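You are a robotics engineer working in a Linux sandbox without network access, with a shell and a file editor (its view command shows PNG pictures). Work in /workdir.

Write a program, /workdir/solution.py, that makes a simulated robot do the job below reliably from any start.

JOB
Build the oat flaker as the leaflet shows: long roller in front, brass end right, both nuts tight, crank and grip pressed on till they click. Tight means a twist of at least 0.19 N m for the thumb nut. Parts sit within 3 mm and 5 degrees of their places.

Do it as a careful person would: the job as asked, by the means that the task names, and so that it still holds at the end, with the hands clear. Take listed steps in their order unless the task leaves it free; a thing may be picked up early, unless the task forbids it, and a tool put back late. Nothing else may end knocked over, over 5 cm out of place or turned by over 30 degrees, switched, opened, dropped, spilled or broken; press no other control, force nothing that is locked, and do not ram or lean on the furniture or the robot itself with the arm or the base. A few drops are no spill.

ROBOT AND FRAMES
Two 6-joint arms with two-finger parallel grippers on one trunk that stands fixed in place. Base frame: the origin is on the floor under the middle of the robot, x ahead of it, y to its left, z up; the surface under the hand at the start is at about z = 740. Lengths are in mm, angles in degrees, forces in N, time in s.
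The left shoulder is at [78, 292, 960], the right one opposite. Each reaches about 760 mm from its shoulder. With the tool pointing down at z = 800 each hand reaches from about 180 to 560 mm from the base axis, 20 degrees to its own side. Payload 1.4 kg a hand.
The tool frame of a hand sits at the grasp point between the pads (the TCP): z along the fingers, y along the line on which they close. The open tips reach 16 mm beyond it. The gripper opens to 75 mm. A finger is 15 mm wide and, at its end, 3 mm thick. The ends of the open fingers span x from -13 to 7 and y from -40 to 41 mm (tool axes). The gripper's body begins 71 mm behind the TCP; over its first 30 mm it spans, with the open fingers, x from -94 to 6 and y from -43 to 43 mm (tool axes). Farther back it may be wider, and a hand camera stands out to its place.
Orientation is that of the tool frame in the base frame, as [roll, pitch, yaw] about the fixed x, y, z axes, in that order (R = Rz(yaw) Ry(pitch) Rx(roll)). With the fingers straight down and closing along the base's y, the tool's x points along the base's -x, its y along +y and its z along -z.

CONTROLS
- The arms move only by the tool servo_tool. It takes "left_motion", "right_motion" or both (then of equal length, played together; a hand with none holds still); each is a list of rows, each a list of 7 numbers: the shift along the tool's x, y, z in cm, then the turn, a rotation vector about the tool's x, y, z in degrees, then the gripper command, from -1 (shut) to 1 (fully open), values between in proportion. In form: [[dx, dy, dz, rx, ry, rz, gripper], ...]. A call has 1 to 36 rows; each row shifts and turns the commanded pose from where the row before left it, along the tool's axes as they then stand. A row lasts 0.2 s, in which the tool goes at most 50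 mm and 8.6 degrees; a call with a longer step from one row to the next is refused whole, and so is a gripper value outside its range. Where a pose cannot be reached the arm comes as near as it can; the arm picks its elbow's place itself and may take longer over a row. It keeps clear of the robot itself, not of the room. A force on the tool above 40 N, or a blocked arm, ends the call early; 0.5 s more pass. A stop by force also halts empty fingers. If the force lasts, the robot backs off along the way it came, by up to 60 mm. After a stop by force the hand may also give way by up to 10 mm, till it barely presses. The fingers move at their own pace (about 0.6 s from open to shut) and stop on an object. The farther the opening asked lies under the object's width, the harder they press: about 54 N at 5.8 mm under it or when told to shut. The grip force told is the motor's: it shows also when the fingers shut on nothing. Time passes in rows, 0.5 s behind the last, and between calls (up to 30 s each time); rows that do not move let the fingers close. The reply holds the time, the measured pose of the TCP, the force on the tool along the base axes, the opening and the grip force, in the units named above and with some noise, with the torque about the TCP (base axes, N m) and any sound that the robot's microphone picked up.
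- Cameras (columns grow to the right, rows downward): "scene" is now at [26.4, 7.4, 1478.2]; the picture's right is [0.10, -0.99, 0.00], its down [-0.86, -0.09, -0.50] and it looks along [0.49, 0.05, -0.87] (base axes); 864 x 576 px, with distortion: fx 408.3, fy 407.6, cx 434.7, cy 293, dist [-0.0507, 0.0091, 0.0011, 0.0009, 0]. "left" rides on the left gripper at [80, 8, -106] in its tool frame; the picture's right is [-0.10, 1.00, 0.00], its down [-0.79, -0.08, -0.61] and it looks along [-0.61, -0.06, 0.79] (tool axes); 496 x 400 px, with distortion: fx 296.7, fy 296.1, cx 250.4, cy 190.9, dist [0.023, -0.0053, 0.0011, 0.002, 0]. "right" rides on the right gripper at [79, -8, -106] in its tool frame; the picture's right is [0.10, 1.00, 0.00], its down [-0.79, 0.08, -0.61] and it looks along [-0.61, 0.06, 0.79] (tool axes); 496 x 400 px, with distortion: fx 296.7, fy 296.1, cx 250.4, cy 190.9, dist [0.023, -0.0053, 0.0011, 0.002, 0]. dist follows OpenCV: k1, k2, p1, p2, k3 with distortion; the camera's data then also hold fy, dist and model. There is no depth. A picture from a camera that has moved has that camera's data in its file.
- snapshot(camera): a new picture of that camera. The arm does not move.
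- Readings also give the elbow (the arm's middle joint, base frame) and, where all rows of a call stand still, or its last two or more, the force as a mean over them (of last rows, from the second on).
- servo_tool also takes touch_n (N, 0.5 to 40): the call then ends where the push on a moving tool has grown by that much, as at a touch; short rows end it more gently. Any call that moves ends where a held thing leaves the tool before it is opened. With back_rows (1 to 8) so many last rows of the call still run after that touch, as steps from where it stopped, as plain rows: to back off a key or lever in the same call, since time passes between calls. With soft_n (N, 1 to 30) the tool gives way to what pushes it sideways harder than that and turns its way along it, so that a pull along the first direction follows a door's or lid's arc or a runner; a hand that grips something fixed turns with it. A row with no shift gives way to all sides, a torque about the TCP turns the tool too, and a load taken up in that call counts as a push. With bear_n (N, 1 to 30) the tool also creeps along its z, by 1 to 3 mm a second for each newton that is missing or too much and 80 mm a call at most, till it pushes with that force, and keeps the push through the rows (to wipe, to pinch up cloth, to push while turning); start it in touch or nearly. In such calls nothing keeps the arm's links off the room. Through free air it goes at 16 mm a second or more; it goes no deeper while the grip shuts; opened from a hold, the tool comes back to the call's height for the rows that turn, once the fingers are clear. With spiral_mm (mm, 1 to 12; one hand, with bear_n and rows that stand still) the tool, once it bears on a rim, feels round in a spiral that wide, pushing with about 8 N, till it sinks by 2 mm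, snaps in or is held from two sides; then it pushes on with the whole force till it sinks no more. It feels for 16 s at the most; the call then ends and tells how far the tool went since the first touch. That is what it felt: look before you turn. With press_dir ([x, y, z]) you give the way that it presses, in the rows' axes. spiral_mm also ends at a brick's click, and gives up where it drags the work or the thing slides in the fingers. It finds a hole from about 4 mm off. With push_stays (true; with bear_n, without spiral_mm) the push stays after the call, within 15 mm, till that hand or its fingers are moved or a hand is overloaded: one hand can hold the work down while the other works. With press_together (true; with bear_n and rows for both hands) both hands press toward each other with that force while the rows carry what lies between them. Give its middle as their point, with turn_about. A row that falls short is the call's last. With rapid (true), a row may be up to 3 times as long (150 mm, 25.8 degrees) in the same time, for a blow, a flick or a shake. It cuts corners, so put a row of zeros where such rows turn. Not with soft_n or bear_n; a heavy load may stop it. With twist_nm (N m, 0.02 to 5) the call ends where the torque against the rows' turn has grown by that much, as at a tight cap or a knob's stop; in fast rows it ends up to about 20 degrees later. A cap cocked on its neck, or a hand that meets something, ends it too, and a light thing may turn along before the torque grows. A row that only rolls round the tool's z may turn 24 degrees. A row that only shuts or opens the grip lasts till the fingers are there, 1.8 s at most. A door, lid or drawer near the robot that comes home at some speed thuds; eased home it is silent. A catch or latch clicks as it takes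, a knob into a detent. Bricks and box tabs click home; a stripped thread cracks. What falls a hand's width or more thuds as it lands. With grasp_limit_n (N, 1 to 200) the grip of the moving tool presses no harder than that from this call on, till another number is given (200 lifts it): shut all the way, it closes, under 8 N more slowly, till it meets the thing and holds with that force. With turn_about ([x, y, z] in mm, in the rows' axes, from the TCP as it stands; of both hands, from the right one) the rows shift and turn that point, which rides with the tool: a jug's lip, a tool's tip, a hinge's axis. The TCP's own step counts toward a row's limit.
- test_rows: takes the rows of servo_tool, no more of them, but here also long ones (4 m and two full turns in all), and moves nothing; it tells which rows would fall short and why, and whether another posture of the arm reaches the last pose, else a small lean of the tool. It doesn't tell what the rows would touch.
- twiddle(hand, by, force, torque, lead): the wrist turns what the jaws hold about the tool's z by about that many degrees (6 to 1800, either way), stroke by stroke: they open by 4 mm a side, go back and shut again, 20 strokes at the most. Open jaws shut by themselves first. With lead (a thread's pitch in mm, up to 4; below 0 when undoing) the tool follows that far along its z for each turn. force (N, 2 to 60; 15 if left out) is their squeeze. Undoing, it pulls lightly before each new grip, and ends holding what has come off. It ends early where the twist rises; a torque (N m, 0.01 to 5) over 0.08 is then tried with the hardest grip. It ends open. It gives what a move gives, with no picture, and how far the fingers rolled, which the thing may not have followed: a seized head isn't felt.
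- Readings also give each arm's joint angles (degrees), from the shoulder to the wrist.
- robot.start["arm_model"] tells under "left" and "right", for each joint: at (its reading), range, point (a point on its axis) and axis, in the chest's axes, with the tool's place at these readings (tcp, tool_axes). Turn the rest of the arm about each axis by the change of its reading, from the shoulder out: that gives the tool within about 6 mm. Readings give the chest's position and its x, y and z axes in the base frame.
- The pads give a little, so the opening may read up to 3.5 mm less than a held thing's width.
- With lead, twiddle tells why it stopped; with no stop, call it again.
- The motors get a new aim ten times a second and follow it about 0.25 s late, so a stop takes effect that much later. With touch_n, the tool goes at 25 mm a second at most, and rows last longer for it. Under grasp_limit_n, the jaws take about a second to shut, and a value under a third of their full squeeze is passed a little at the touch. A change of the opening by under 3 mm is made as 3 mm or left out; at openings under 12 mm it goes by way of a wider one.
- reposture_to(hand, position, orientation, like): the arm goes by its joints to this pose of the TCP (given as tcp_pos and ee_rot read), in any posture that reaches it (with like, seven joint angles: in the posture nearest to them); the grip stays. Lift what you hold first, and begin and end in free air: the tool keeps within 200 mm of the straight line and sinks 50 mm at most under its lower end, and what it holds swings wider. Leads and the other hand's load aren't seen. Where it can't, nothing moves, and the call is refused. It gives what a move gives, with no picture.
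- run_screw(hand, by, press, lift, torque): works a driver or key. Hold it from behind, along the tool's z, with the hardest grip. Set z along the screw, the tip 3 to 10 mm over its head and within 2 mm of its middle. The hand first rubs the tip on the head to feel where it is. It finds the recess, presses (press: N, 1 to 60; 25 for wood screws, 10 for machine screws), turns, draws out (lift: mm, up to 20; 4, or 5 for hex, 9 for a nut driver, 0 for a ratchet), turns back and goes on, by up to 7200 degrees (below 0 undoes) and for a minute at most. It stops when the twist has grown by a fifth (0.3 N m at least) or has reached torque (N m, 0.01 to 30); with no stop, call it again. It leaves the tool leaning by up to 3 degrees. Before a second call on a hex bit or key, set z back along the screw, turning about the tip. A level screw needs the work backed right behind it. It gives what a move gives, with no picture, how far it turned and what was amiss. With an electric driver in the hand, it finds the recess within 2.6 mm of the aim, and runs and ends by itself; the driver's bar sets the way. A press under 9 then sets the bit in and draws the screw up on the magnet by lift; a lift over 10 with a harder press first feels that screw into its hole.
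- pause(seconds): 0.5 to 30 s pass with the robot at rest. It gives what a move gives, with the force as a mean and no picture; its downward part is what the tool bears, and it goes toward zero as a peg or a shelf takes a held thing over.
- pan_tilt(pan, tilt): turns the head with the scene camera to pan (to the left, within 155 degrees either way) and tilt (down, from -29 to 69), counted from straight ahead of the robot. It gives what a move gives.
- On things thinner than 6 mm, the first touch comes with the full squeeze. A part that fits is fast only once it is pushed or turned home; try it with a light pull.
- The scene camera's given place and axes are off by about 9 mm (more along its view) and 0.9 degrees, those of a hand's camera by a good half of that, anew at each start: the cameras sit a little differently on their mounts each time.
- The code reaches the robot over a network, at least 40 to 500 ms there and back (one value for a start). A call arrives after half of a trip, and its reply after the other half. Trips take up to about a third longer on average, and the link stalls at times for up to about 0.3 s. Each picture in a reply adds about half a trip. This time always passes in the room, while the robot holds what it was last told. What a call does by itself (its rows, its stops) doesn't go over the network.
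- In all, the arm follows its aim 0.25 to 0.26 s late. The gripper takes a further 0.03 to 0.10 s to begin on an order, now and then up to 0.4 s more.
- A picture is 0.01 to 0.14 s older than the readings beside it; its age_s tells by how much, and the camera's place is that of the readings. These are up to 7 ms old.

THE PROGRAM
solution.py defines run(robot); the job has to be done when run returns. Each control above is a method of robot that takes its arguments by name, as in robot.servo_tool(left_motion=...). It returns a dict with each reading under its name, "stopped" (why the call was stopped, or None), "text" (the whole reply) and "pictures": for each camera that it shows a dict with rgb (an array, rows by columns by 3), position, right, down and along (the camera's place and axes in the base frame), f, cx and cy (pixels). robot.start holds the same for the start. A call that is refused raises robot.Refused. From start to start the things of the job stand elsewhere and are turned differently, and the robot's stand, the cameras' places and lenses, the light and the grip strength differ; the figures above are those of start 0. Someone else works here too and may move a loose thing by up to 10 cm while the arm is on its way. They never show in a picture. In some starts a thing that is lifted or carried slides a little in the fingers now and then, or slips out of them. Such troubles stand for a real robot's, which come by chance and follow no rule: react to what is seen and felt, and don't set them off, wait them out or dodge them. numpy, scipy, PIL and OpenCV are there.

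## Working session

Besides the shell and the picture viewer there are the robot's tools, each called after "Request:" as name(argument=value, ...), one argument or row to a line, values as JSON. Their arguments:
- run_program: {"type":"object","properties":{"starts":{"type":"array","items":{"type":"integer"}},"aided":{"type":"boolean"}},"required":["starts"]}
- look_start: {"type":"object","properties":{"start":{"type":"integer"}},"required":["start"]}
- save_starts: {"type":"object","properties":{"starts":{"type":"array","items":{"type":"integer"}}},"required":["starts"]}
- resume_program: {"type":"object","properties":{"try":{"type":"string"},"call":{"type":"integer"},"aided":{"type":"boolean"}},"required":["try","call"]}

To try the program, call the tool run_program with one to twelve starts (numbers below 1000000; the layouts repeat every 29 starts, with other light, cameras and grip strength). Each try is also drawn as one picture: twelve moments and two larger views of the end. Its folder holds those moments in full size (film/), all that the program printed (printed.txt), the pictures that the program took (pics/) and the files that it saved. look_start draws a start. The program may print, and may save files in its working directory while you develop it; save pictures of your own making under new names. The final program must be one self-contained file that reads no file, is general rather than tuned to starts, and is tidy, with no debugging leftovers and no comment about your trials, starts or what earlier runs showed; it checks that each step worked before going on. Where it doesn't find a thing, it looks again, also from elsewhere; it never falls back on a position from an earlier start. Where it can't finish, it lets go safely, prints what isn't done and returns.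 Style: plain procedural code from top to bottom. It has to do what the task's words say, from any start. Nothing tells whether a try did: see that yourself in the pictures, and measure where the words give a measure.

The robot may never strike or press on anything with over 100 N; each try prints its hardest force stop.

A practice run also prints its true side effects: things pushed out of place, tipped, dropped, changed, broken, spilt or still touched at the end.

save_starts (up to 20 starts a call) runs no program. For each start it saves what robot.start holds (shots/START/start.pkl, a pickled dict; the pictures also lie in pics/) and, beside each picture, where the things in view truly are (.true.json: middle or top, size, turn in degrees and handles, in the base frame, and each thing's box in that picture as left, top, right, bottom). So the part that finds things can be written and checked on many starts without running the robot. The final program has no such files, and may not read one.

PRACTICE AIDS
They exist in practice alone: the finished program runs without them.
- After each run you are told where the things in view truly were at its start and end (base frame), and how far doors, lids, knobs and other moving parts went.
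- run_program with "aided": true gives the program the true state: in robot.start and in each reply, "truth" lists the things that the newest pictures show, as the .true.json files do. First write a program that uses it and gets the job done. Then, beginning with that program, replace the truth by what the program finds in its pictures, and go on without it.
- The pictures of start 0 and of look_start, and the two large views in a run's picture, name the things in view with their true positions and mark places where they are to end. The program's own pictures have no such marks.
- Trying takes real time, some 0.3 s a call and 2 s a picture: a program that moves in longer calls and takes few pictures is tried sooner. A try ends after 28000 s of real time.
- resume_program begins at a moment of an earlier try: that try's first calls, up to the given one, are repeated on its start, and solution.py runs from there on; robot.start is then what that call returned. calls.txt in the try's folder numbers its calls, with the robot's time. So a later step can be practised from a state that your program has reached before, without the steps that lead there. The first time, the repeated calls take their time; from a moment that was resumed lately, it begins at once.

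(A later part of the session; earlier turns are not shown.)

```bash
cd /workdir && cat src/f_find.py src/k_base.py
```

```text
# ------------------------------------------------------------------ finding things

def colour_table():
    """How well each quantised colour suits each material."""
    grid = np.stack(np.meshgrid(*[np.arange(64)] * 3, indexing="ij"), -1).reshape(-1, 3) * TONE_STEP + TONE_LOW
    grid, table = (grid * (1, 1, 0.25)).astype(np.float32), []
    for tolerance, *line in PALETTE.values():
        line, away = np.array(line, np.float32) * (1, 1, 0.25), np.inf
        for a, b in zip(line, line[1:]):
            share = np.clip((grid - a) @ (b - a) / ((b - a) @ (b - a)), 0, 1)
            away = np.minimum(away, np.linalg.norm(grid - a - share[:, None] * (b - a), axis=1))
        table.append(1 / (1 + (away / tolerance / 1.3) ** 6))
    return np.array(table, np.float32).reshape(-1, 64, 64, 64)


TONE_LOW, TONE_STEP = np.array([-0.6, -1.3, -3.0]), np.array([0.028, 0.027, 0.056])
SUITS = colour_table()
ON_TABLE = spread((0.5, 0.5, 0.05), (0.03, 0.03, 0.3))
TABLE_CELLS = np.array([(x, y, TABLE) for x in range(270, 680, 12) for y in range(-480, 600, 12)], float)


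def camera_of(view):
    return where(view["rides"]) @ view["mount"]


def known_shapes(skip):
    return [(PARTS[thing["kind"]], where(name)) for name, thing in things.items() if name != skip and thing["found"]]


def covers_for(view, skip=None):
    """All that may hide a thing in a picture, in the camera's frame."""
    back = inv(camera_of(view))
    known = [(shape, back @ T) for shape, T in known_shapes(skip)]
    return [(shape, T) for shape, T in view["shades"] + known if apply(T, shape["mid"])[2] > -shape["radius"]]


def covered(view, covers):
    """The mask of the pixels that show one of the covers, with the picture's border."""
    mask = np.ones(view["rgb"].shape[:2], np.uint8)
    mask[1:-1, 1:-1] = 0
    for shape, T in covers:
        for s in shape["solids"]:
            Q = apply(T, s["points"])
            if Q[:, 2].min() > 5:
                cv2.fillConvexPoly(mask, cv2.convexHull(np.round(pixels(view, Q)).astype(np.int32)), 1)
    return mask[None] > 0


def colour_maps(view):
    """How well each pixel suits each material, judged against the bare table."""
    if "colours" not in view:
        tone = np.log(cv2.GaussianBlur(view["rgb"].astype(np.float32), (0, 0), 0.6) + 10)
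        Q = apply(inv(camera_of(view)), TABLE_CELLS)
        uv = in_sight(view, Q, True, [])[1]
        uv = np.round(uv[~look_up(covered(view, covers_for(view)), 0, uv)]).astype(int)
        if len(uv) > 25 or view["rides"] not in belief["white"]:
            bare = tone[uv[:, 1], uv[:, 0]] if len(uv) else tone.reshape(-1, 3)
            belief["white"][view["rides"]] = np.median(bare[bare[:, 2] >= np.percentile(bare[:, 2], 30)], axis=0)
        tone -= belief["white"][view["rides"]]
        tone = np.stack([tone[..., 0] - tone[..., 1], tone[..., 2] - tone[..., 1], tone[..., 1]], -1)
        a, b, c = np.moveaxis(np.clip((tone - TONE_LOW) / TONE_STEP + 0.5, 0, 63).astype(int), -1, 0)
        view["colours"] = SUITS[:, a, b, c]
        ink = cv2.morphologyEx(view["tone"][..., 1], cv2.MORPH_BLACKHAT, np.ones((15, 15))) > 0.15
        view["colours"][list(PALETTE).index("paper")] *= np.minimum(8 * cv2.blur(ink * 1.0, (21, 21)), 1)
    return view["colours"]


def sight(shape, eye):
    """A few edge and face points of a shape that show from about this place."""
    eye = eye - shape["mid"]
    far = np.linalg.norm(eye)
    key = (*np.round(eye / far * 5), np.round(np.log2(far)))
    if key not in shape["sights"]:
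        T, edge = shift(*-eye - shape["mid"]), shape["edge"]
        Q = apply(T, edge[:, :3])
        shows = ((edge[:, 6:9] * Q).sum(1) * (edge[:, 9:12] * Q).sum(1) < 0) | (edge[:, 12] == 0)
        shows[shows] = ~hidden(shape, T, Q[shows])
        edges = thinned(shows * edge[:, 13] * np.linalg.norm(np.cross(edge[:, 3:6], Q), axis=1), 60)
        Q = apply(T, shape["skin"][::3])
        faces = 3 * thinned(np.maximum(-(shape["normals"][::3] * Q).sum(1), 0) * ~hidden(shape, T, Q), 24)
        shape["sights"][key] = edge[edges, :3], edge[edges, 3:6], shape["skin"][faces], shape["paint"][faces]
    return shape["sights"][key]


def sweep(view, shape, rest, middle, reach, mask):
    """Scores a shape lying in this way all over a part of the table. Returns the best poses with their scores."""
    back, eye = inv(camera_of(view)), camera_of(view)[:3, 3]
    far = max(np.linalg.norm(eye - middle), 150)
    pitch = max(min(shape["radius"] / 14, 9.0), 1.5 * far / view["f"])
    edges, colours = edge_map(view, int(np.clip(round(pitch * view["f"] / far / 2.2), 1, 5))), colour_maps(view)
    steps = np.arange(-reach, reach, pitch)
    cells = np.stack(np.meshgrid(steps + middle[0], steps + middle[1], [middle[2]]), -1).reshape(-1, 3)
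    cells = cells[(cells[:, 0] > 200) & (cells[:, 0] < 860) & (np.linalg.norm(cells - middle, axis=1) < reach)]
    Q = apply(back, cells + apply(rest, shape["centre"]))
    index, uv = in_sight(view, Q, True, [])
    size = int(0.7 * shape["radius"] * view["f"] / far) + 1
    paints, counts = np.unique(shape["paint"], return_counts=True)
    likely = cv2.blur(np.tensordot(counts / counts.sum(), colours[paints], 1) * ~mask[0], (size, size))
    busy = cv2.blur((edge_map(view, 1).max(0) > 0.4) * ~mask[0] * 1.0, (2 * size, 2 * size))
    cells = cells[index[(look_up(likely[None], 0, uv) > 0.12) & (look_up(busy[None], 0, uv) > min(0.12, 2.0 / size))]]
    upright_axis = [k for k in range(3) if abs(rest[2, k]) > 0.99]
    full = 1 if shape["spin"] in upright_axis else 180 if len(shape["twins"]) > 1 and 2 in upright_axis else 360
    yaws = np.arange(*shape.get("yaws", (0, full)), np.clip(np.degrees(1.3 * pitch / shape["radius"]), 3, 15))
    tiles, member = np.unique(np.round(cells / (far / 4)), axis=0, return_inverse=True)
    rows = []
    for tile in range(len(tiles)):
        spots = cells[member.ravel() == tile]
        centre, Q = spots.mean(0), apply(back, spots).astype(np.float32)[:, None]
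        for yaw in yaws:
            T = turn(2, yaw) @ rest
            P, along, skin, paint = sight(shape, apply(inv(T), eye - centre))
            uv = pixels(view, Q + (apply(T, skin) @ back[:3, :3].T).astype(np.float32))
            blind = look_up(mask, 0, uv)
            colour = np.where(blind, 0.4, look_up(colours, paint, uv)).mean(1)
            good = np.flatnonzero((colour > 0.45) & (blind.mean(1) < 0.75))
            if len(good):
                ends = pixels(view, apply(back @ shift(*centre) @ T, np.stack([P, P + along])))
                uv = pixels(view, Q[good] + (apply(T, P) @ back[:3, :3].T).astype(np.float32))
                edge = look_up(edges, direction((ends[1] - ends[0])[:, ::-1] * (-1, 1)), uv)
                score = np.where(look_up(mask, 0, uv), 0.15, edge).mean(1) * colour[good]
                rows += [(score[k], *spots[good[k]], yaw) for k in np.argsort(-score)[:6]]
    rows, best = np.array(rows).reshape(-1, 5), []
    while len(rows) and len(best) < 6:
        top = rows[rows[:, 0].argmax()]
        best.append((top[0], shift(*top[1:4]) @ turn(2, top[4]) @ rest))
        rows = rows[(np.linalg.norm(rows[:, 1:4] - top[1:4], axis=1) > 2.5 * pitch) | (np.abs(wrap(rows[:, 4] - top[4])) > 25)]
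    return best


def judged(view, name, covers, start=None):
    """Fits a thing near where it is believed to be, and rates the fit by edges and colours."""
    shape = PARTS[things[name]["kind"]]
    T, slope = relative(name, view["rides"])
    T, doubt = inv(view["mount"]) @ T, slope @ belief["cov"] @ slope.T
    if start is None:
        fit = match_shape(view, shape, T, doubt, covers)
    else:
        fit = fit_edges(view, shape, inv(camera_of(view)) @ start, T, doubt, covers, (4, 2.5, 1.5, 1))
    fit.update(slope=slope, merit=0.0, trust=0.0)
    if fit["quality"] > 0:
        index, uv, area = seen_skin(view, shape, fit["pose"], covers)
        suits = look_up(colour_maps(view), shape["paint"][index], uv)
        fit["colour"] = (suits @ area + 8) / (area.sum() + 10)
        fit["merit"] = fit["quality"] * min(1.0, 0.15 + fit["colour"] / 0.8) - 0.003 * fit["strain"]
        fit["trust"] = fit["quality"] * min(1.0, 0.6 + 0.6 * fit["colour"]) - 0.003 * fit["strain"]
    return fit


def nearest_alike(shape, T, to):
    """Of the poses in which a shape looks as at T, the nearest to another."""
    poses = T @ shape["alike"]
    T = poses[np.einsum("nij,ij->n", poses[:, :3, :3], to[:3, :3]).argmax()]
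    if shape["spin"] is None:
        return T
    return T @ turn(shape["spin"], np.degrees(untwist(inv(T) @ to)[3 + shape["spin"]]))


def lay(name, T, mm=4.0, degrees=6.0):
    """Believes a thing to lie on the table at about this pose."""
    put(name, None, T, spread((mm, mm, 0.3), (0.4, 0.4, degrees)), upright(T, PARTS[things[name]["kind"]]["centre"]))


def whole_length(view, shape, T):
    """How many pixels of edge a shape would show in a picture without bounds or covers."""
    boundless = dict(view, rgb=np.empty((3000, 3000, 0)), cx=1500, cy=1500)
    return seen_edges(boundless, shape, T, [])[3].sum() + 1e-9


def turn_about(view, name, margin):
    """Turns the belief about a loose part round if its mark shows better, by a margin, at the other end. Returns whether it did."""
    shape, scores = PARTS[things[name]["kind"]], []
    if not shape["mark"] or things[name]["parent"] or things[name]["placed"]:
        return False
    for T in inv(camera_of(view)) @ where(name) @ np.array([EYE, turn(2, 180)]):
        index, uv, normal, length = seen_edges(view, shape["mark"], T, covers_for(view, name) + [(shape, T)])
        place, strength = edge_peaks(view, uv, normal, 3) if len(index) else np.zeros((2, 0, 1))
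        scores.append(((strength * np.exp(-0.5 * (place / 1.2) ** 2)).max(1) @ length + 2) / (length.sum() + 5))
    log("MARK", name, "%.2f %.2f" % tuple(scores))
    if scores[1] > scores[0] + margin:
        regauge(name, where(name) @ turn(2, 180))
    return scores[1] > scores[0] + margin


def search(view, name, middle=(450, 50), reach=620, least=0.47, level=0.0):
    """Looks for a thing round a place, on the table or on a level of the work. Where it is not seen, the belief stays as it was."""
    thing, shape = things[name], PARTS[things[name]["kind"]]
    before, cov = dict(thing), belief["cov"].copy()
    covers = covers_for(view, name)
    mask = covered(view, view["shades"] if level else covers)
    rests = shape["rests"][:None if thing["fell"] else shape["usual"]]
    poses = [found for rest in rests for found in sweep(view, shape, rest, np.array([*middle[:2], TABLE + level]), reach, mask)]
    fits = []
    for _, T in sorted(poses, key=lambda found: -found[0])[:1 if name == "leaflet" else 10]:
        lay(name, T)
        fit = judged(view, name, covers, T)
        if fit["merit"] > 0:
            pose = camera_of(view) @ fit["pose"]
            clash = (any(clearance(shape, pose, other, U, 0) < -5 for other, U in known_shapes(name))
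                     or any(gap(pose, U)[0] < 12 for kind, U in belief["phantoms"] if kind == thing["kind"]))
            fit["rank"] = -1 if clash else fit["merit"] - 0.25 * max(0.9 - fit["length"] / whole_length(view, shape, fit["pose"]), 0)
            fits.append((fit, T))
    fit, T = max(fits, key=lambda pair: pair[0]["rank"], default=(dict(rank=-1), None))
    thing.update(before)
    belief["cov"] = cov
    if fit["rank"] < least:
        return None
    if thing["found"] and thing["parent"] is None:
        same = judged(view, name, covers, nearest_alike(shape, camera_of(view) @ fit["pose"], where(name)))
        if same["quality"] > fit["quality"] - 0.04 and same["strain"] < 22:
            take_fit(same, same["slope"])
            return fit
    lay(name, T)
    take_fit(fit, fit["slope"])
    thing.update(found=True, examined=False)
    turn_about(view, name, 0.0)
    return fit


def shown(view, name):
    """How many pixels of a thing's edges ought to show in a picture."""
    return seen_edges(view, PARTS[things[name]["kind"]], inv(camera_of(view)) @ where(name), covers_for(view, name))[3].sum()


def track(view, name, mover, sd, axes, *wider):
    """Fits a thing after `mover`, which it is or rides on, may have shifted by about `sd` or, rarely, by much more."""
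    cov, covers, fit = belief["cov"], covers_for(view, name), None
    for doubt in (sd, 6 * sd, *wider):
        belief["cov"] = cov.copy()
        loosen(mover, doubt, axes)
        other = dict(judged(view, name, covers), cov=belief["cov"])
        if not fit or other["trust"] > max(fit["trust"] + 0.04 + 20 / (other["length"] + 1), 0.47):
            fit = other
    belief["cov"] = fit["cov"]
    if fit["trust"] > 0.42:
        take_fit(fit, fit["slope"])
    return fit["trust"] > 0.42


def members_of(root):
    return [name for name, thing in things.items() if thing["found"] and root_of(name) == root]


def track_loose(view, root, scale=1):
    """Fits a thing that stands on the table and may have been nudged, with all that is built on it."""
    members = members_of(root)
    plainest = max(members, key=lambda name: shown(view, name))
    seen = track(view, plainest, root, scale * ON_TABLE, upright(where(root), PARTS[things[root]["kind"]]["centre"]))
    merits = confirm(view, set(members) - {plainest})
    return seen or max(merits.values(), default=0) > 0.5


def confirm(view, names, least=0.45):
    """Fits the named things that show well enough, the plainest first. Returns the merit of each."""
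    sizes = {name: shown(view, name) for name in names if things[name]["found"]}
    merits = {}
    for name in sorted(sizes, key=sizes.get, reverse=True):
        if sizes[name] > 70:
            fit = judged(view, name, covers_for(view, name))
            merits[name] = fit["merit"]
            if fit["merit"] > least:
                take_fit(fit, fit["slope"])
    return merits


def tie_in(view):
    """Finds a camera's pose from all things in its picture at once, while that pose is still in much doubt."""
    back = inv(camera_of(view))
    sizes = {name: shown(view, name) for name, thing in things.items() if thing["found"] and name != "leaflet"}
    plainest = max(sizes, key=sizes.get)
    shape, rows = PARTS[things[plainest]["kind"]], []
    for name in sizes:
        own, T = PARTS[things[name]["kind"]], inv(where(plainest)) @ where(name)
        edge = own["edge"][seen_edges(view, own, back @ where(name), covers_for(view, name))[0]]
        rows.append(np.c_[apply(T, edge[:, :3]), edge[:, 3:6] @ T[:3, :3].T, np.zeros((len(edge), 7)), edge[:, 13]])
    whole, T = dict(edge=np.vstack(rows), mid=np.zeros(3), radius=0), back @ where(plainest)
    slope = relative(plainest, view["rides"])[1]
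    doubt = slope @ belief["cov"] @ slope.T
    starts = [T] + guesses(view, whole, T, doubt, view["shades"], 8) + guesses(view, shape, T, doubt, view["shades"], 8)
    fits = [fit_edges(view, whole, start, T, doubt, view["shades"], (8, 5, 3, 2)) for start in starts]
    best = max(fits, key=lambda fit: fit["quality"] - 0.002 * fit.get("strain", 0))
    if best["quality"] > 0.6:
        learn(slope, untwist(inv(T) @ best["pose"]), np.diag(spread(1.5, 0.5) ** 2))
        confirm(view, sizes, 0.52)
    return best["quality"] > 0.6


# ------------------------------------------------------------------ sliding the base to where both hands reach over it

ROD_OPENING = 24.0
ROD_LIFT = 7.0
ROD_HOLDS = ((65, 48), (85, 38), (85, 62), (105, 25), (105, 50), (105, 68))
WORK_ROOM = hull_of([box((-100, 110), (-130, 75), (0, 20))], 8.0)


def base_path(site, bend):
    """The poses that the base passes: it comes nearer first and, with a bend, goes sideways late. A small turn is made on the way,
    a large one at the site."""
    start = where("base")
    yaw, swing = heading(start[:3, 0]), wrap(heading(site[:3, 0]) - heading(start[:3, 0]))
    early = swing if abs(swing) < 35 else 0
    steps = np.linspace(0, 1, 1 + int(max(gap(start, site)[0] / 25 + 0.55, abs(early) / 10 + 0.5)))
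    path = [shift(*start[:2, 3] + share ** np.array([1 / bend, bend]) * (site - start)[:2, 3], TABLE) @ turn(2, yaw + share * early) for share in steps]
    return path + [site @ turn(2, angle) for angle in np.linspace(early - swing, 0, 1 + int(abs(swing - early) / 12))[1:]]


def choose_site():
    """The place for the base and the bend of its way there with the least to clear away."""
    def cost(site, bend):
        return abs(site[1, 3] - 50) / 70 + bend / 2 + sum(50 if name in FIXTURES else 1 + PARTS[things[name]["kind"]]["radius"] / 50
                                                          for name in in_the_way(PARTS["base"], base_path(site, bend), 18))

    return min(((shift(405, y, TABLE) @ turn(2, -90), bend) for y in range(-20, 101, 10) for bend in (1, 1.5)), key=lambda way: cost(*way))


def on_rod(grip, base):
    return shift(*apply(base, (45 * grip["side"], 0, grip["height"]))) @ grip["axes"]


def rod_grips(hand, path):
    """Ways for a hand to hold a rod, each with its shapes at the poses of the path that it can follow."""
    world, grips = surroundings(hand, ("base",), PARKED[OTHER[hand]]), []
    worlds = [bounded(world["items"] + [(PARTS["base"], T, 0.0)]) for T in path]
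    for side, swing, (height, tilt) in itertools.product(BOTH, range(10, 100, 20), ROD_HOLDS):
        grip = dict(hand=hand, side=side, height=height, opening=ROD_OPENING, shapes=[],
                    axes=turn(2, -swing * SIDE[hand]) @ turn(1, -tilt) @ DOWN @ shift(1.5, 0, -5))
        grip["way"] = -STANDOFF * grip["axes"][:3, 2]
        for T, there in zip(path, worlds):
            tool = on_rod(grip, T)
            shapes = robot_shapes(hand, tool, ROD_OPENING)
            back = shift(*grip["way"]) @ tool
            if min(slack(hand, tool), slack(hand, back)) < 3 or room(shapes + robot_shapes(hand, back, ROD_OPENING), there, 7) < 7:
                break
            grip["shapes"].append(shapes)
        grips.append(grip)
    return grips


def plan_slide(path):
    """Grips on the rods, and how many poses of the path they can take the base through. One hand alone only draws it a little nearer."""
    lefts, rights = (rod_grips(hand, path) for hand in HANDS)
    pairs = [(left, right) for left in lefts for right in rights if left["side"] != right["side"]]
    best, most = None, 1

    def merit(grips, count):
        return count - sum(grip["height"] for grip in grips) / 250

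    for pair in sorted(pairs, key=lambda pair: -merit(pair, min(len(grip["shapes"]) for grip in pair))):
        steps = list(zip(pair[0]["shapes"], pair[1]["shapes"]))
        if best and merit(pair, len(steps)) <= merit(best, most):
            break
        count = next((k for k, (left, right) in enumerate(steps) if room(left, bounded(right), 20) < 20), len(steps))
        if count > 1 and (not best or merit(pair, count) > merit(best, most)):
            best, most = pair, count
    if best:
        return best, most
    singles = [grip for grip in lefts + rights if len(grip["shapes"]) > 3 and gap(path[0], path[3])[0] > 40]
    if not singles:
        raise Mishap("the rods of the base cannot be reached")
    way = (path[3] - path[0])[:3, 3]
    return [min(singles, key=lambda grip: grip["height"] + (grip["axes"][:3, 2] - grip["side"] * path[0][:3, 0]) @ way)], 4


def haul(robot, grips, path):
    """Draws the base along the path by its rods. The hands take some of its weight, and pull the harder the more it lags."""
    pulls = {grip["hand"]: 2.0 for grip in grips}
    for A, B in zip(path, path[1:]):
        ways = {grip["hand"]: (on_rod(grip, B) - on_rod(grip, A))[:3, 3] for grip in grips}
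        ways = {hand: way / max(np.linalg.norm(way), 3) for hand, way in ways.items()}
        for shares in ((0.25, 0.5, 0.75, 1), *[(1, 1, 1)] * 4):
            tools = {grip["hand"]: [on_rod(grip, blend(A, B, share)) for share in shares] for grip in grips}
            play_joints(robot, {hand: [bearing_on(hand, T, T[:3, 3], ROD_LIFT * Z + pulls[hand] * ways[hand]) for T in tools[hand]] for hand in tools})
            lags = {hand: (tools[hand][-1] - where(hand))[:3, 3] @ ways[hand] for hand in tools}
            log("HAUL", *["%s pull %.1f lag %.1f off %s F %s" % (h, pulls[h], lags[h], (tools[h][-1] - where(h))[:3, 3], arms[h]["force"]) for h in tools])
            pulls = {hand: np.clip(pulls[hand] + 0.25 * lags[hand], 0, 22) for hand in pulls}
            if max(lags.values()) < (3 if B is path[-1] else 10):
                break
        if max(lags.values()) > 25:
            return


def slide_base(robot, grips, path):
    """Takes hold of the rods and slides the base along the path; it is too heavy to carry."""
    hands = [grip["hand"] for grip in grips]
    for hand, grip in zip(hands, grips):
        travel(robot, hand, outside(grip, on_rod(grip, where("base"))), ROD_OPENING)
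        arms[hand]["hold"] = grip
        check_place(robot, hand, "base")
        settle(robot, hand, shift(*grip["way"]) @ on_rod(grip, where("base")), tries=1)
        settle(robot, hand, on_rod(grip, where("base")), 3.0, 3.0)
        set_opening(robot, hand, 0)
        if not 3 < arms[hand]["width"] < 8:
            raise Mishap("the fingers missed a rod")
    try:
        haul(robot, grips, path)
        relax(robot, *hands)
    finally:
        rods = {grip["side"]: apply(where(grip["hand"]), (-1.5, 0, 5)) for grip in grips}
        across = rods[1] - rods[-1] if len(rods) > 1 else 90 * where("base")[:3, 0]
        middle = np.mean([rod - side * across / 2 for side, rod in rods.items()], axis=0)
        lay("base", shift(*middle[:2], TABLE) @ turn(2, heading(across)), 3.0, 3.0)
        for hand, grip in zip(hands, grips):
            arms[hand]["exit"] = outside(grip, where(hand))
    for hand in hands[::-1]:
        set_opening(robot, hand, ROD_OPENING)
        glide(robot, hand, arms[hand]["exit"], 10)
        track_loose(look(robot, hand), "base")
        park(robot, hand)


def place_base(robot):
    """Clears a way and brings the base before the robot, front forward."""
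    site, bend = choose_site()
    for _ in range(20):
        if gap(where("base"), site)[0] < 12 and gap(where("base"), site)[1] < 6:
            belief["reserved"] = [(WORK_ROOM, where("base"))]
            things["base"]["placed"] = True
            return
        path = base_path(site, bend)
        belief["reserved"] = [(PARTS["base"], T) for T in path] + [(WORK_ROOM, site)]
        blockers = set(in_the_way(PARTS["base"], path, 18))
        if not move_aside(robot, sorted(blockers - set(FIXTURES))):
            refresh(robot)
            if blockers.issuperset(in_the_way(PARTS["base"], path, 18)):
                grips, count = plan_slide(path)
                slide_base(robot, grips, path[:count])
    raise Mishap("the base did not get to its place")
```

```bash
cd /workdir && ls runs | grep 022; ls runs/022_start47; for s in 34 42 46 47 57 60; do echo "== $s"; grep -E "TIGHTEN" runs/022_start$s/log.txt | awk '{printf "%s:%s ", $4,$5} END{print ""}'; grep -E "SWING" runs/022_start$s/log.txt | tail -1 | cut -c1-160; grep -c snap runs/022_start$s/log.txt; grep MISHAP runs/022_start$s/log.txt | cut -c1-150; done; cat runs/022_start47/printed.txt
```

```text
022_start32
022_start33
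022_start34
022_start36
022_start37
022_start42
022_start45
022_start46
022_start47
022_start56
022_start57
022_start60
calls.pkl
calls.txt
film
film.png
log.txt
looks.pkl
pics
printed.txt
solution.py
state_00.pkl
state_01.pkl
state_02.pkl
state_03.pkl
state_04.pkl
state_05.pkl
state_06.pkl
state_07.pkl
state_08.pkl
state_09.pkl
state_10.pkl
state_11.pkl
state_12.pkl
state_13.pkl
state_14.pkl
state_15.pkl
state_16.pkl
state_17.pkl
state_18.pkl
state_19.pkl
state_end.pkl
== 34
650:0.22 710:0.23 770:0.30 830:0.35 890:0.35 650:0.27 710:0.29 770:0.30 830:0.34 890:0.39 
 903  2201  SWING [ 83.8 -18.8 100.4  -0.6   0.5  -0.2] on long [86.3  0.1 -0.  -0.4  0.6  0.1]
2
== 42
650:0.12 710:0.25 770:0.35 830:0.32 890:0.41 650:0.06 710:0.05 770:0.08 650:0.17 710:0.16 770:0.22 830:0.24 890:0.30 950:0.32 1010:0.39 
 966  2259  SWING [ 84.  -18.5  99.8  -0.9   0.8  -0. ] on long [87.4 -0.2 -0.  -0.9  0.7  0.1]
2
 167   412 MISHAP the cheek 1 would not go in
 343   789 MISHAP stopped in row 10 (left hand): the force on the tool passed its limit at 40 N (the readings are from after the stop); the commanded 
== 46
650:0.18 710:0.26 770:0.19 830:0.26 890:0.31 950:0.35 1010:0.32 1070:0.37 650:0.07 710:0.13 770:0.16 650:0.28 710:0.27 770:0.31 830:0.31 890:0.29 950:0.26 1010:0.27 1070:0.32 1130:0.40 
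 927  2221  SWING [ 83.7 -18.9 100.1   0.    0.9  -0.2] on long [87.4 -0.1 -0.   0.   0.6 -0.1]
2
 466  1072 MISHAP the keeper 1 was not where it had been seen
== 47
650:0.23 710:0.26 770:0.28 830:0.32 890:0.38 950:0.35 650:0.24 710:0.28 770:0.29 830:0.32 890:0.35 950:0.34 
 951  2273  SWING [ 84.  -18.7 100.4   0.9   1.1   0.2] on long [86.6  0.  -0.   0.9  1.1  0.3]
2
 488  1122 MISHAP the deck has to be taken another way
 524  1210 MISHAP stopped in row 1 (right hand): the held thing left the tool; the commanded pose is now the measured one
== 57
650:0.03 710:0.04 770:0.03 650:0.21 710:0.26 770:0.27 830:0.30 890:0.31 950:0.34 1010:0.39 650:0.21 710:0.28 770:0.27 830:0.35 890:0.43 
 879  2158  SWING [ 84.2 -18.9 100.3  -2.8   0.7  -0.4] on long [87.6  0.  -0.  -2.9  0.6 -0.3]
2
 847  2080 MISHAP no place to look from
== 60
650:0.20 710:0.27 770:0.28 830:0.32 890:0.38 950:0.39 650:0.26 710:0.30 770:0.31 830:0.31 890:0.35 950:0.37 
 814  2225  SWING [ 84.4 -18.8 100.3   2.1   0.2  -0.9] on long [88.6 -0.   0.   2.1  0.4 -0.6]
2
deck: the deck has to be taken another way
deck: stopped in row 1 (right hand): the held thing left the tool; the commanded pose is now the measured one
done
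last step done 18 calls 1046 real 4441 cpu 190 sim 2484
```

View /workdir/runs/022_start47/film.png

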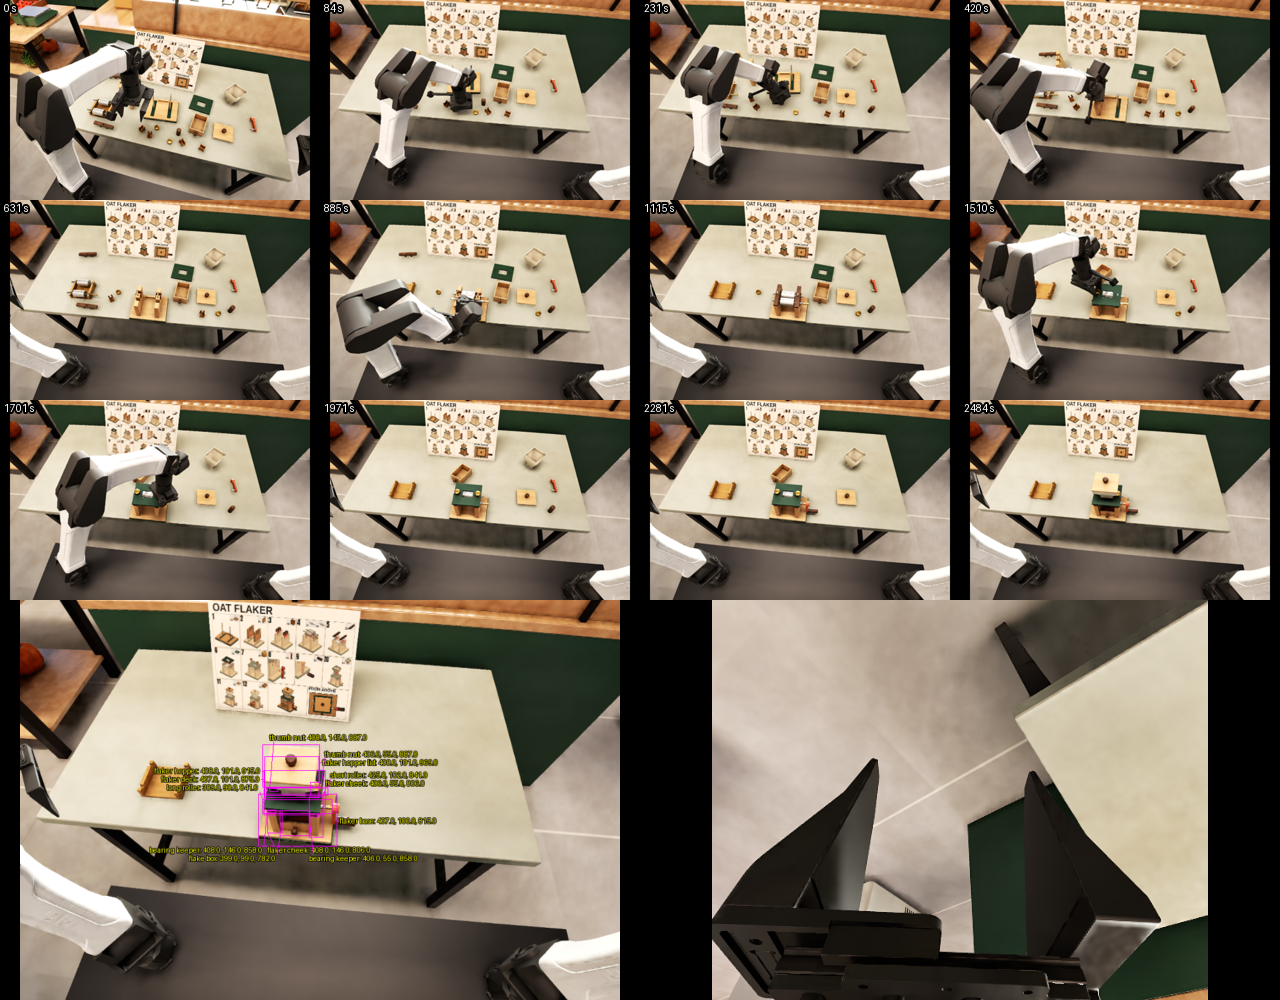

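```bash
cd /workdir && cat src/c_parts.py; ls runs/022_start47/film; tail -25 runs/022_start47/log.txt | cut -c1-200
```

```text
# ------------------------------------------------------------------ the parts
# Each part has the axes of the finished flaker: x to the right, y to the back, z up.

BOTH = (-1, 1)
X, Y, Z = np.eye(3)
ROUGH, LOOSE = 2.0, 4.0


def span(side, a, b):
    return sorted((side * a, side * b))


def walls(levels, thick, colour):
    """A square funnel through levels of (height, half length, half width)."""
    found = []
    for pair in zip(levels, levels[1:]):
        for s in BOTH:
            for along in BOTH:
                found.append(solid([((s, u)[::along][0] * (x - d), (s, u)[::along][1] * (y - d), z)
                                    for z, x, y in pair for d in (0, thick) for u in BOTH], colour))
    return found


def resting(shape, down):
    """The pose in which a shape lies on z = 0, over the origin, with about this side down."""
    planes = ConvexHull(shape["points"]).equations
    way = -(planes[:, :3] @ shape["centre"] + planes[:, 3]) / np.maximum(planes[:, :3] @ down, 1e-9)
    up = -down if shape["spin"] is not None else -planes[way.argmin(), :3]
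    T = inv(frame(shape["centre"], np.cross(up, X if abs(up[0]) < 0.7 else Y), up))
    return shift(z=-apply(T, shape["points"])[:, 2].min()) @ T


def flat(width, axis, *centres, fault=0.0):
    """Places where a part can be pinched along an axis. From a fault of ROUGH on, that is only good for moving it;
    from LOOSE on, the part shifts in the fingers."""
    return [(np.array(centre, float), axis, width, fault) for centre in centres]


def around(width, axis, *centres, angles=range(0, 180, 15), fault=0.0):
    """Places where something round can be pinched from all sides."""
    return [pinch for a in angles for pinch in flat(width, apply(turn(axis, a), np.eye(3)[(axis + 2) % 3]), *centres, fault=fault)]


def askew(width, axis, *centres, angle=22):
    """Pinches that meet a part at an angle, so that it turns as the fingers shut."""
    return [pinch for side in BOTH for pinch in flat(width, apply(turn(2, side * angle), axis), *centres, fault=LOOSE)]


def part(solids, holes=(), centre=None, downs=(-Z,), usual=1, spin=None, twin=None, mark=None, pinches=(), step=2.5):
    """A part's shape with the sides it can lie on (`downs`, of which the first `usual` are likely), the axis it is round about (`spin`),
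    and the axis of a half turn that changes nothing (`twin`) or the one solid that shows a half turn about z (`mark`)."""
    shape = model(solids + [mark] if mark else solids, holes, step)
    shape.update(centre=shape["mid"] if centre is None else np.array(centre, float), usual=usual, spin=spin, pinches=pinches,
                 twins=[EYE] if twin is None else [EYE, turn(twin, 180)], mark=mark and model([mark]))
    spins = [EYE] if spin is None else [turn(spin, a) for a in range(0, 360, 15)]
    return dict(shape, rests=[resting(shape, down) for down in downs], alike=np.array([A @ B for A in shape["twins"] for B in spins]))


def roller(**more):
    solids = [rod(0, (0, 0), 18, (-30.8, 30.8), "steel"), *[rod(0, (0, 0), 3.9, span(s, 30.8, 72), "steel") for s in BOTH]]
    shape = part(solids, centre=(0, 0, 0), spin=0, pinches=flat(36, Y, (0, 0, 0), (-16, 0, 0), (16, 0, 0)), **more)
    return dict(shape, rests=[shift(z=28), shift(z=18)])


PARTS = dict(
    base=part([box(88.2, 68.8, (0, 13.2), "green"), box(35.6, 68.3, (13.2, 18.7), "wood"),
               *[box(span(s, 54.4, 87.9), 68.3, (13.2, 18.7), "wood") for s in BOTH],
               *[box(span(s, 35.6, 54.4), span(t, 55.3, 68.3), (13.2, 18.7), "wood") for s in BOTH for t in BOTH],
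               *[rod(2, (45 * s, 0), 2.85, (13.2, 148), "steel") for s in BOTH]],
              centre=(0, 0, 15), mark=box(29.5, (51, 60.4), (18.7, 30.1), "wood")),
    cheek=part([box(8.9, 55, (0, 75), "wood"), box(8.9, 10.2, (75, 105), "wood"),
                *[box(8.9, span(s, 27, 55), (75, 105), "wood") for s in BOTH]], [(2, (0, 0), 3.5, 105)],
               downs=(-Z, X, Y, Z), twin=2,
               pinches=flat(18, X, *[(0, y, z) for y in (0, 20, 40) for z in (15, 40, 62)], (0, 0, 90), (0, 41, 90))
               + flat(28, Y, (0, 41, 92), fault=ROUGH) + flat(20.4, Y, (0, 0, 92), fault=ROUGH)),
    bearing=part([box(12.6, 4.3, (0, 7.7), "bronze"), *[box(12.6, span(s, 4.3, 7.83), (0, 30), "bronze") for s in BOTH],
                  *[box(span(s, 9.5, 12.6), span(t, 7.83, 11.05), (0, 30), "bronze") for s in BOTH for t in BOTH]],
                 downs=(-Z, X, Y, Z), twin=2, step=1.5,
                 pinches=flat(25.2, X, (0, 0, 15), (0, 0, 20)) + flat(22.1, Y, (0, 0, 15), fault=ROUGH) + flat(30, Z, (0, 0, 15), fault=ROUGH)
                 + askew(33, X, (0, 0, 15), angle=30) + askew(33, Y, (0, 0, 15), angle=30)),
    short=roller(twin=2),
    long=roller(mark=rod(0, (0, 0), 3.9, (72, 98), "brass")),
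    keeper=part([box(8.95, 55, (13.3, 25), "brown"), *[box(8.9, span(s, 14.85, 22.45), (0, 13.3), "brown") for s in BOTH]],
                [(2, (0, 0), 3.5, 25)], centre=(0, 0, 17), downs=(-Z, X, Z), twin=2,
                pinches=flat(18, X, *[(0, y, 19) for y in (0, 19, 38, 48)]) + flat(11.7, Z, (0, 0, 19), (0, 38, 19), fault=ROUGH)
                + around(21, 1, *[(0, y, 19) for y in (0, 35, 47)], angles=(30, 45, 60, 120, 135, 150), fault=LOOSE)),
    deck=part([*[box(span(s, 23.5, 60), 55, (0, 7.7), "green") for s in BOTH], *[box(23.5, span(s, 17.6, 55), (0, 7.7), "green") for s in BOTH]],
              [(2, (45 * s, 0), 3.7, 7.7) for s in BOTH], twin=2,
              pinches=flat(36.5, X, *[(41.75, y, 4.5) for y in (-9, 0, 9)]) + flat(37.4, Y, *[(x, 36.3, 4.5) for x in (-13, 0, 13)])
              + askew(45, X, (41.75, 0, 4.5)) + askew(46, Y, (0, 36.3, 4.5))),
    nut=part([rod(2, (0, 0), 12.25, (0, 16), "brass")], downs=(-Z, X), spin=2, step=1.5,
             pinches=flat(24.5, Y, (0, 0, 9)) + flat(16, Z, (0, 0, 8), fault=ROUGH)),
    crank=part([rod(0, (0, 0), 11, (0, 15.4), "red"), box((0, 9.65), 7.25, (-71, -7), "red"), rod(0, (0, -62.7), 3.7, (9.65, 27.8), "steel")],
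               [(0, (0, 0), 5.3, 0)], centre=(7, 0, -27), downs=(-Y, Y, -X, X), usual=3,
               pinches=flat(15.4, X, (7.7, 0, 0)) + flat(9.65, X, (4.8, 0, -24), (4.8, 0, -40)) + flat(22, Y, (7.7, 0, 0)) + flat(14.5, Y, (4.8, 0, -30))),
    grip=part([rod(0, (0, 0), 10.6, (0, 47), "brown")], downs=(-X, -Z), usual=2, spin=0, step=2.0, pinches=flat(21.2, Y, (24, 0, 0), (34, 0, 0))),
    hopper=part(walls([(0, 21.2, 16), (6.5, 21.2, 16)], 3, "cream") + walls([(6.5, 24.7, 18.5), (24.1, 24.7, 18.5), (70.1, 48, 43), (88, 48, 43)], 3, "cream"),
                centre=(0, 0, 53), downs=(-Z, X, Y, Z), twin=2,
                pinches=flat(3, X, *[(46.5, y, 80) for y in (-24, 0, 24)]) + flat(3, Y, *[(x, 41.5, 80) for x in (-28, 0, 28)])
                + flat(49.4, X, (0, 0, 14)) + flat(37, Y, (0, 0, 14))
                + askew(18, X, (46.5, -8, 82), (46.5, 8, 82)) + askew(18, Y, (-12, 41.5, 82), (12, 41.5, 82))),
    lid=part([box(44.3, 39.3, (0, 7.5), "wood"), box(50, 45, (7.5, 13.2), "wood"), rod(2, (0, 0), 7.6, (13.2, 23.9), "brown"),
              rod(2, (0, 0), 10.9, (23.9, 34), "brown")], centre=(0, 0, 9), twin=2, pinches=around(21.8, 2, (0, 0, 28))),
    box=part([box(35, 50.1, (0, 3.4), "wood"), *walls([(3.4, 35, 50.1), (45, 35, 50.1)], 3.85, "wood"),
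              rod(1, (0, 26), 5, (-59.3, -50.1), "brown"), rod(1, (0, 26), 7.7, (-67.8, -59.3), "brown")], centre=(0, -3, 18), downs=(-Z, X, -X),
             pinches=flat(3.85, X, *[(33.1 * s, y, 35) for s in BOTH for y in (-30, 0, 30)]) + flat(3.85, Y, (0, 48.2, 35), (0, -48.2, 40))
             + around(15.4, 1, (0, -63.5, 26))),
    rack=part([box(58.3, 50.2, (0, 5.8), "wood"), *[box(span(s, 45.4, 55.3), y, z, "wood") for s in BOTH for y, z in (
        (50.2, (5.8, 24)), (31.2, (24, 30.6)), ((39.6, 50.2), (24, 30.6)), ((-50.2, -39.6), (24, 30.6)))]], twin=2),
    leaflet=part([solid([(x, y + d, z) for x in (-218, 218) for y, z in ((0, 0), (154, 268)) for d in (0, 3)], "paper")], step=8.0))
PARTS["leaflet"].update(rests=[shift(y=-77)], yaws=(-130, -50))
00_0s.png
01_84s.png
02_231s.png
03_420s.png
04_631s.png
05_885s.png
06_1115s.png
07_1510s.png
08_1701s.png
09_1971s.png
10_2281s.png
11_2484s.png
1027  2435     inspect <box> -> True off [ -0.8 -52.5  -0.3] rot [-0.2 -0.1 -0.1] F [-1.  1.  0.] 
1027  2435    line_up  ->  off [ -0.8 -52.5  -0.3] rot [-0.2 -0.1 -0.1] F [-1.  1.  0.] 
1027  2435    slide_on <box>
1028  2439     lead <box> 51..42 ->  off [  1.6 -40.7   0.7] rot [ 0.1 -0.2 -0.2] F [-0.  1. -0.] 
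1029  2442     lead <box> 38..17 ->  off [  0.8 -15.5   0.2] rot [ 0.1 -0.2  0. ] F [ 0. -0.  0.] 
1030  2445     lead <box> 14..2 ->  off [ 0.  -2.4  0.2] rot [-0.  -0.1 -0.1] F [-2.  1. -1.] 
1031  2447     lead <box> 1..-2 ->  off [1.3 2.5 0.4] rot [ 0.  -0.3 -0.1] F [-1.  0. -0.] 
1032  2448    slide_on  -> True off [1.1 2.5 0.5] rot [ 0.  -0.2 -0.2] F [-1.  1. -1.] 
1032  2448   slide_in  ->  off [1.1 2.5 0.5] rot [ 0.  -0.2 -0.2] F [-1.  1. -1.] 
1032  2448  insert  ->  off [1.1 2.5 0.5] rot [ 0.  -0.2 -0.2] F [-1.  1. -1.] 
1033  2449  let_go <box>
1034  2451   set_opening left 19.9 ->   
1036  2454  track box True m0.76/q0.77/L829/s2 m0.76/q0.77/L829/s1 moved [ 0.1  1.6  0.5 -0.  -0.   0.2]
1036  2454  confirm lid:0.41 hopper:0.86 deck:0.70 base:0.64 nut1:0.63 cheek1:0.82 cheek2:0.76
1037  2459 travel left [258. 104. 801.] 0 ->   
1038  2459 track box True m0.73/q0.75/L1561/s5 m0.74/q0.75/L1561/s3 moved [ 1.2 -0.2  1.   0.4 -0.   0. ]
1038  2459 confirm base:0.66 cheek1:0.64 cheek2:0.79 crank:0.90 grip:0.89 keeper1:0.40 long:0.26
1043  2475 check_seated left box [ 0.  1. 19.] [-0. -1. -0.]
1044  2475  track base True m0.66/q0.68/L1059/s5 m0.68/q0.70/L844/s1 moved [-0.6  0.1  0.9  0.  -0.  -0.2]
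1044  2475  confirm deck:0.77 cheek2:0.79 cheek1:0.63 keeper2:0.26 bearing1:0.56 long:0.94 keeper1:0.58 crank:0.83 grip:0.86
1044  2475  find_among box base ([ 0.  1. 19.],[ 0. -2. 19.],[ 0. -5. 19.],[  0. -11.  19.]) 1..0 -> True  
1044  2475 ==== DONE 18 108s
1044  2475 recover 
1045  2478  set_opening left 0 ->   
1046  2484 travel left [ 220.  520. 1010.] 75 ->   
```

```bash
cd /workdir && cat dev/sv.py; sleep 200; cat /tmp/a.txt /tmp/b.txt
```

```text
# sv.py RUN... : the first scene search again, offline -> /tmp/sv/RUN.png, RUN.pkl
src=open('/workdir/dev/ov.py').read(); exec(src[:src.index("if __name__")])
os.makedirs('/tmp/sv',exist_ok=True)
def scene_of(run):
    r=records('/workdir/runs/%s/looks.pkl'%run)[0]; v=picture_of(run,r)
    arms.clear(); things.clear(); belief.update(cov=np.zeros((0,0)),white={},phantoms=[],reserved=[],clicked=False)
    for h in HANDS:
        arms[h]=dict(error=ARM_USUAL.copy(),block=new_block(ARM_SPREAD),reading=r['reading'][h],aim=PARKED[h],opening=75.,width=75.,holds=None,span=0.,exit=None,trail=np.zeros(6)); note_reading(h,r['reading'][h])
    add_thing('scene',None)
    for kind,count in STOCK.items():
        for k in range(count): add_thing(kind if count==1 else '%s %d'%(kind,k+1),kind)
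    js=sorted(glob.glob('/workdir/runs/%s/pics/*scene.json'%run))[1]; c=json.load(open(js))
    put('scene',None,camera_place(c),spread((9,9,12),1.0))
    v=dict(v,rides='scene',mount=EYE,shades=[])
    for hand in HANDS:
        T=where(hand); links=robot_shapes(hand,T,75)+[(UPPER_LINK,chain(hand,joints_for(hand,T))[1],0)]
        v['shades']+=[(shape,inv(camera_of(v))@U) for shape,U,_ in links]
    return v
def rest_of(n):
    s=PARTS[things[n]['kind']]; return int(np.argmax([r[2,:3]@where(n)[2,:3] for r in s['rests']]))
if __name__=='__main__':
  for run in sys.argv[1:]:
    v=scene_of(run); t0=time.time(); out=[]
    for n in missing():
        if os.environ.get('ONLY') and things[n]['kind'] not in os.environ['ONLY'].split(','): continue
        things[n]['fell']=bool(os.environ.get('ALL')); f=search(v,n,least=dict(base=0.35, leaflet=0.2).get(n, 0.47))
        out.append('%s%s'%(n[:3],'%d:%d'%(rest_of(n),100*f['rank']) if f else '--')+('/q%d/c%d'%(100*f['quality'],100*f['colour']) if f and n=='leaflet' else ''))
    print(run[-7:],'%.0fs'%(time.time()-t0),' '.join(out),where('leaflet')[:2,3].round(),round(heading(where('leaflet')[:3,0])),flush=True)
    im=draw(v,[(PARTS[t['kind']],inv(camera_of(v))@where(n)) for n,t in things.items() if t['found']],3,[],pad=None)
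    cv2.imwrite('/tmp/sv/%s.png'%run,im); pickle.dump(dict(things=things,belief=belief),open('/tmp/sv/%s.pkl'%run,'wb'))
0 30s/7 ~bear0 ~bear0 ~nut 0 S5/5(65@48,65@48) l29 l29 l15 r29 l15 l15 l21 l59 l15 ~keep4 l15 r30 l14 Nl234 l15 Nl222 ~box0 ~grip0 l30 Pl11/0.05 Pr17/0.12 E r45 Pl11/0.05 Pr25/0.27 r30 r45 l0
2 25s/9 ~grip0 ~nut 0 ~nut 0 S7/7(65@48,65@48) l29 l29 l30 r30 l15 l29 l21 l60 l30 l30 r30 r30 Nl222 l29 Nr228 ~box0 ~grip0 r15 Pl11/0.03 Pr15/0.02 E r29 Pl11/0.03 Pr28/0.38 r60 r30 ~box0 r0
4 26s/8 ~grip0 ~nut 0 ~nut 0 S6/6(65@48,65@48) l29 l29 l29 l29 l29 ~bear4 r29 l21 l60 ~keep4 l30 ~keep4 l30 r30 l15 Nl228 l30 Nr222 ~box0 ~grip0 r15 Pl11/0.04 Pr17/0.08 E r29 Pl11/0.04 Pr28/0.34 r30 r30 ~box0 r0
6 30s/9 ~bear0 ~bear0 ~grip0 ~nut 0 S6/6(65@48,65@48) l29 l29 l15 l30 l44 l30 l21 l60 l15 l15 r30 l29 Nl228 l15 Nl222 ~box0 ~grip0 r0 Pl11/0.05 Pr17/0.11 E r44 Pl11/0.05 Pr25/0.34 r45 r30 ~box0 r29
8 34s/14 ~bear0 ~grip0 ~nut 0 ~nut 0 S14/21(65@48,85@62) S8/8(65@48,85@62) l29 l29 l15 r15 l0 l15 l21 l59 l15 ~keep4 l30 r30 l15 Nl234 r14 Nl210 ~lid0 ~grip0 r15 Pl11/0.04 Pr17/0.09 E r29 Pl11/0.04 Pr28/0.31 r29 r30 r0
10 27s/10 ~bear0 ~box0 ~grip0 ~nut 0 ~nut 0 S9/9(65@48,65@48) l29 l29 l15 l29 l15 l29 l21 l46 ~keep4 l15 ~keep4 l30 r30 l15 Nl234 l14 Nl210 ~box0 ~lid0 r30 Pl11/0.04 Pr17/0.09 E l45 Pl11/0.04 Pr28/0.38 r29 l30 r0
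12 34s/13 ~bear0 ~bear0 ~bear0 ~grip0 ~nut 0 ~nut 0 S7/7(65@48,65@48) l29 l29 l14 r29 l15 l30 l21 l60 l30 ~keep4 l15 r29 l14 Nl228 r14 Nl222 ~box0 ~grip0 ~cran0 r15 Pl11/0.04 Pr17/0.10 E r45 Pl11/0.04 Pr28/0.31 ~hopp4 l30 r30 r0
14 27s/8 ~bear0 ~bear0 ~cran0 ~grip0 S6/6(65@48,65@48) l29 l29 l0 r29 l15 l30 l21 l60 l15 ~keep4 l30 r29 l15 Nl228 l14 Nl222 ~box0 ~grip0 l30 Pl11/0.04 Pr17/0.10 E r45 Pl11/0.04 Pr28/0.31 r44 r30 r0
1 32s/9 ~bear0 ~bear0 ~grip0 ~nut 0 S7/7(65@48,65@48) l29 l29 l15 l29 l15 r29 l21 l60 l45 l45 r30 l14 Nl234 r29 Nl210 ~box0 ~lid0 r29 Pl11/0.04 Pr17/0.09 E ~grip0 r44 Pl11/0.04 Pr28/0.31 r30 r29 r0
3 30s/13 ~bear0 ~bear0 ~grip0 ~nut 0 ~nut 0 S15/15(85@62,65@48) l29 l29 l29 r15 l30 l15 l21 l59 l15 l30 r30 r29 Nl228 l29 Nr222 ~box0 r15 Pl11/0.04 Pr17/0.08 E r45 Pl11/0.04 Pr28/0.34 r30 r29 ~box0 r0
5 31s/16 ~bear0 ~bear0 ~grip0 ~nut 0 ~nut 0 S10/18(65@48,105@50) S9/9(65@48,85@62) l29 l29 r30 r29 l15 l30 l21 l60 l15 ~keep4 l30 r30 l15 Nl228 l30 Nr222 ~box0 r0 Pl11/0.04 Pr17/0.08 E r29 Pl11/0.04 Pr28/0.33 r30 r29 ~box0 r29
7 33s/15 ~bear0 ~bear0 ~grip0 ~nut 0 S10/19(65@48,105@50) S10/10(85@62,85@62) l29 l29 l0 l29 l29 r30 l21 l60 l45 ~keep4 l30 r30 r29 Nl234 l29 Nl210 ~box0 r15 Pl11/0.04 Pr17/0.09 E r44 Pl11/0.04 Pr28/0.31 ~hopp4 l30 r29 ~box0 r29
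9 32s/10 ~bear0 ~deck0 ~grip0 ~nut 0 ~nut 0 S6/6(65@48,65@48) l29 l29 l15 r30 l29 r15 l21 l60 l45 ~keep4 l30 r30 l15 Nl222 r15 Nr222 ~box0 r15 Pl11/0.03 Pr17/0.08 E ~grip0 r44 Pl11/0.03 Pr28/0.35 r44 r30 ~box0 r0
11 26s/8 S3/3(65@48,65@48) l29 l29 l14 l29 l14 l14 l21 l60 l15 l30 r29 l15 Nl234 l29 Nl222 ~box0 ~cran0 r15 Pl11/0.04 Pr17/0.10 E ~grip0 l45 Pl11/0.04 Pr28/0.31 r30 r29 ~box0 l0
13 23s/9 ~bear0 ~bear0 ~cran0 ~nut 0 ~nut 0 S8/8(65@48,65@48) l29 l29 l29 l30 l15 l15 l21 l59 l30 l45 r29 l14 Nl234 r15 Nl222 ~box0 ~grip0 r15 Pl11/0.04 Pr17/0.10 E r29 Pl11/0.04 Pr28/0.31 r44 r29 r0
15 26s/9 ~bear0 ~grip0 ~nut 0 ~nut 0 S7/7(105@50,65@48) l29 l29 l15 r29 l15 l44 l21 l60 l30 l45 ~deck4 l15 l14 Nl234 r29 Nl222 ~box0 r15 Pl11/0.05 Pr17/0.12 E r45 Pl11/0.05 Pr25/0.27 r29 r45 l14
```

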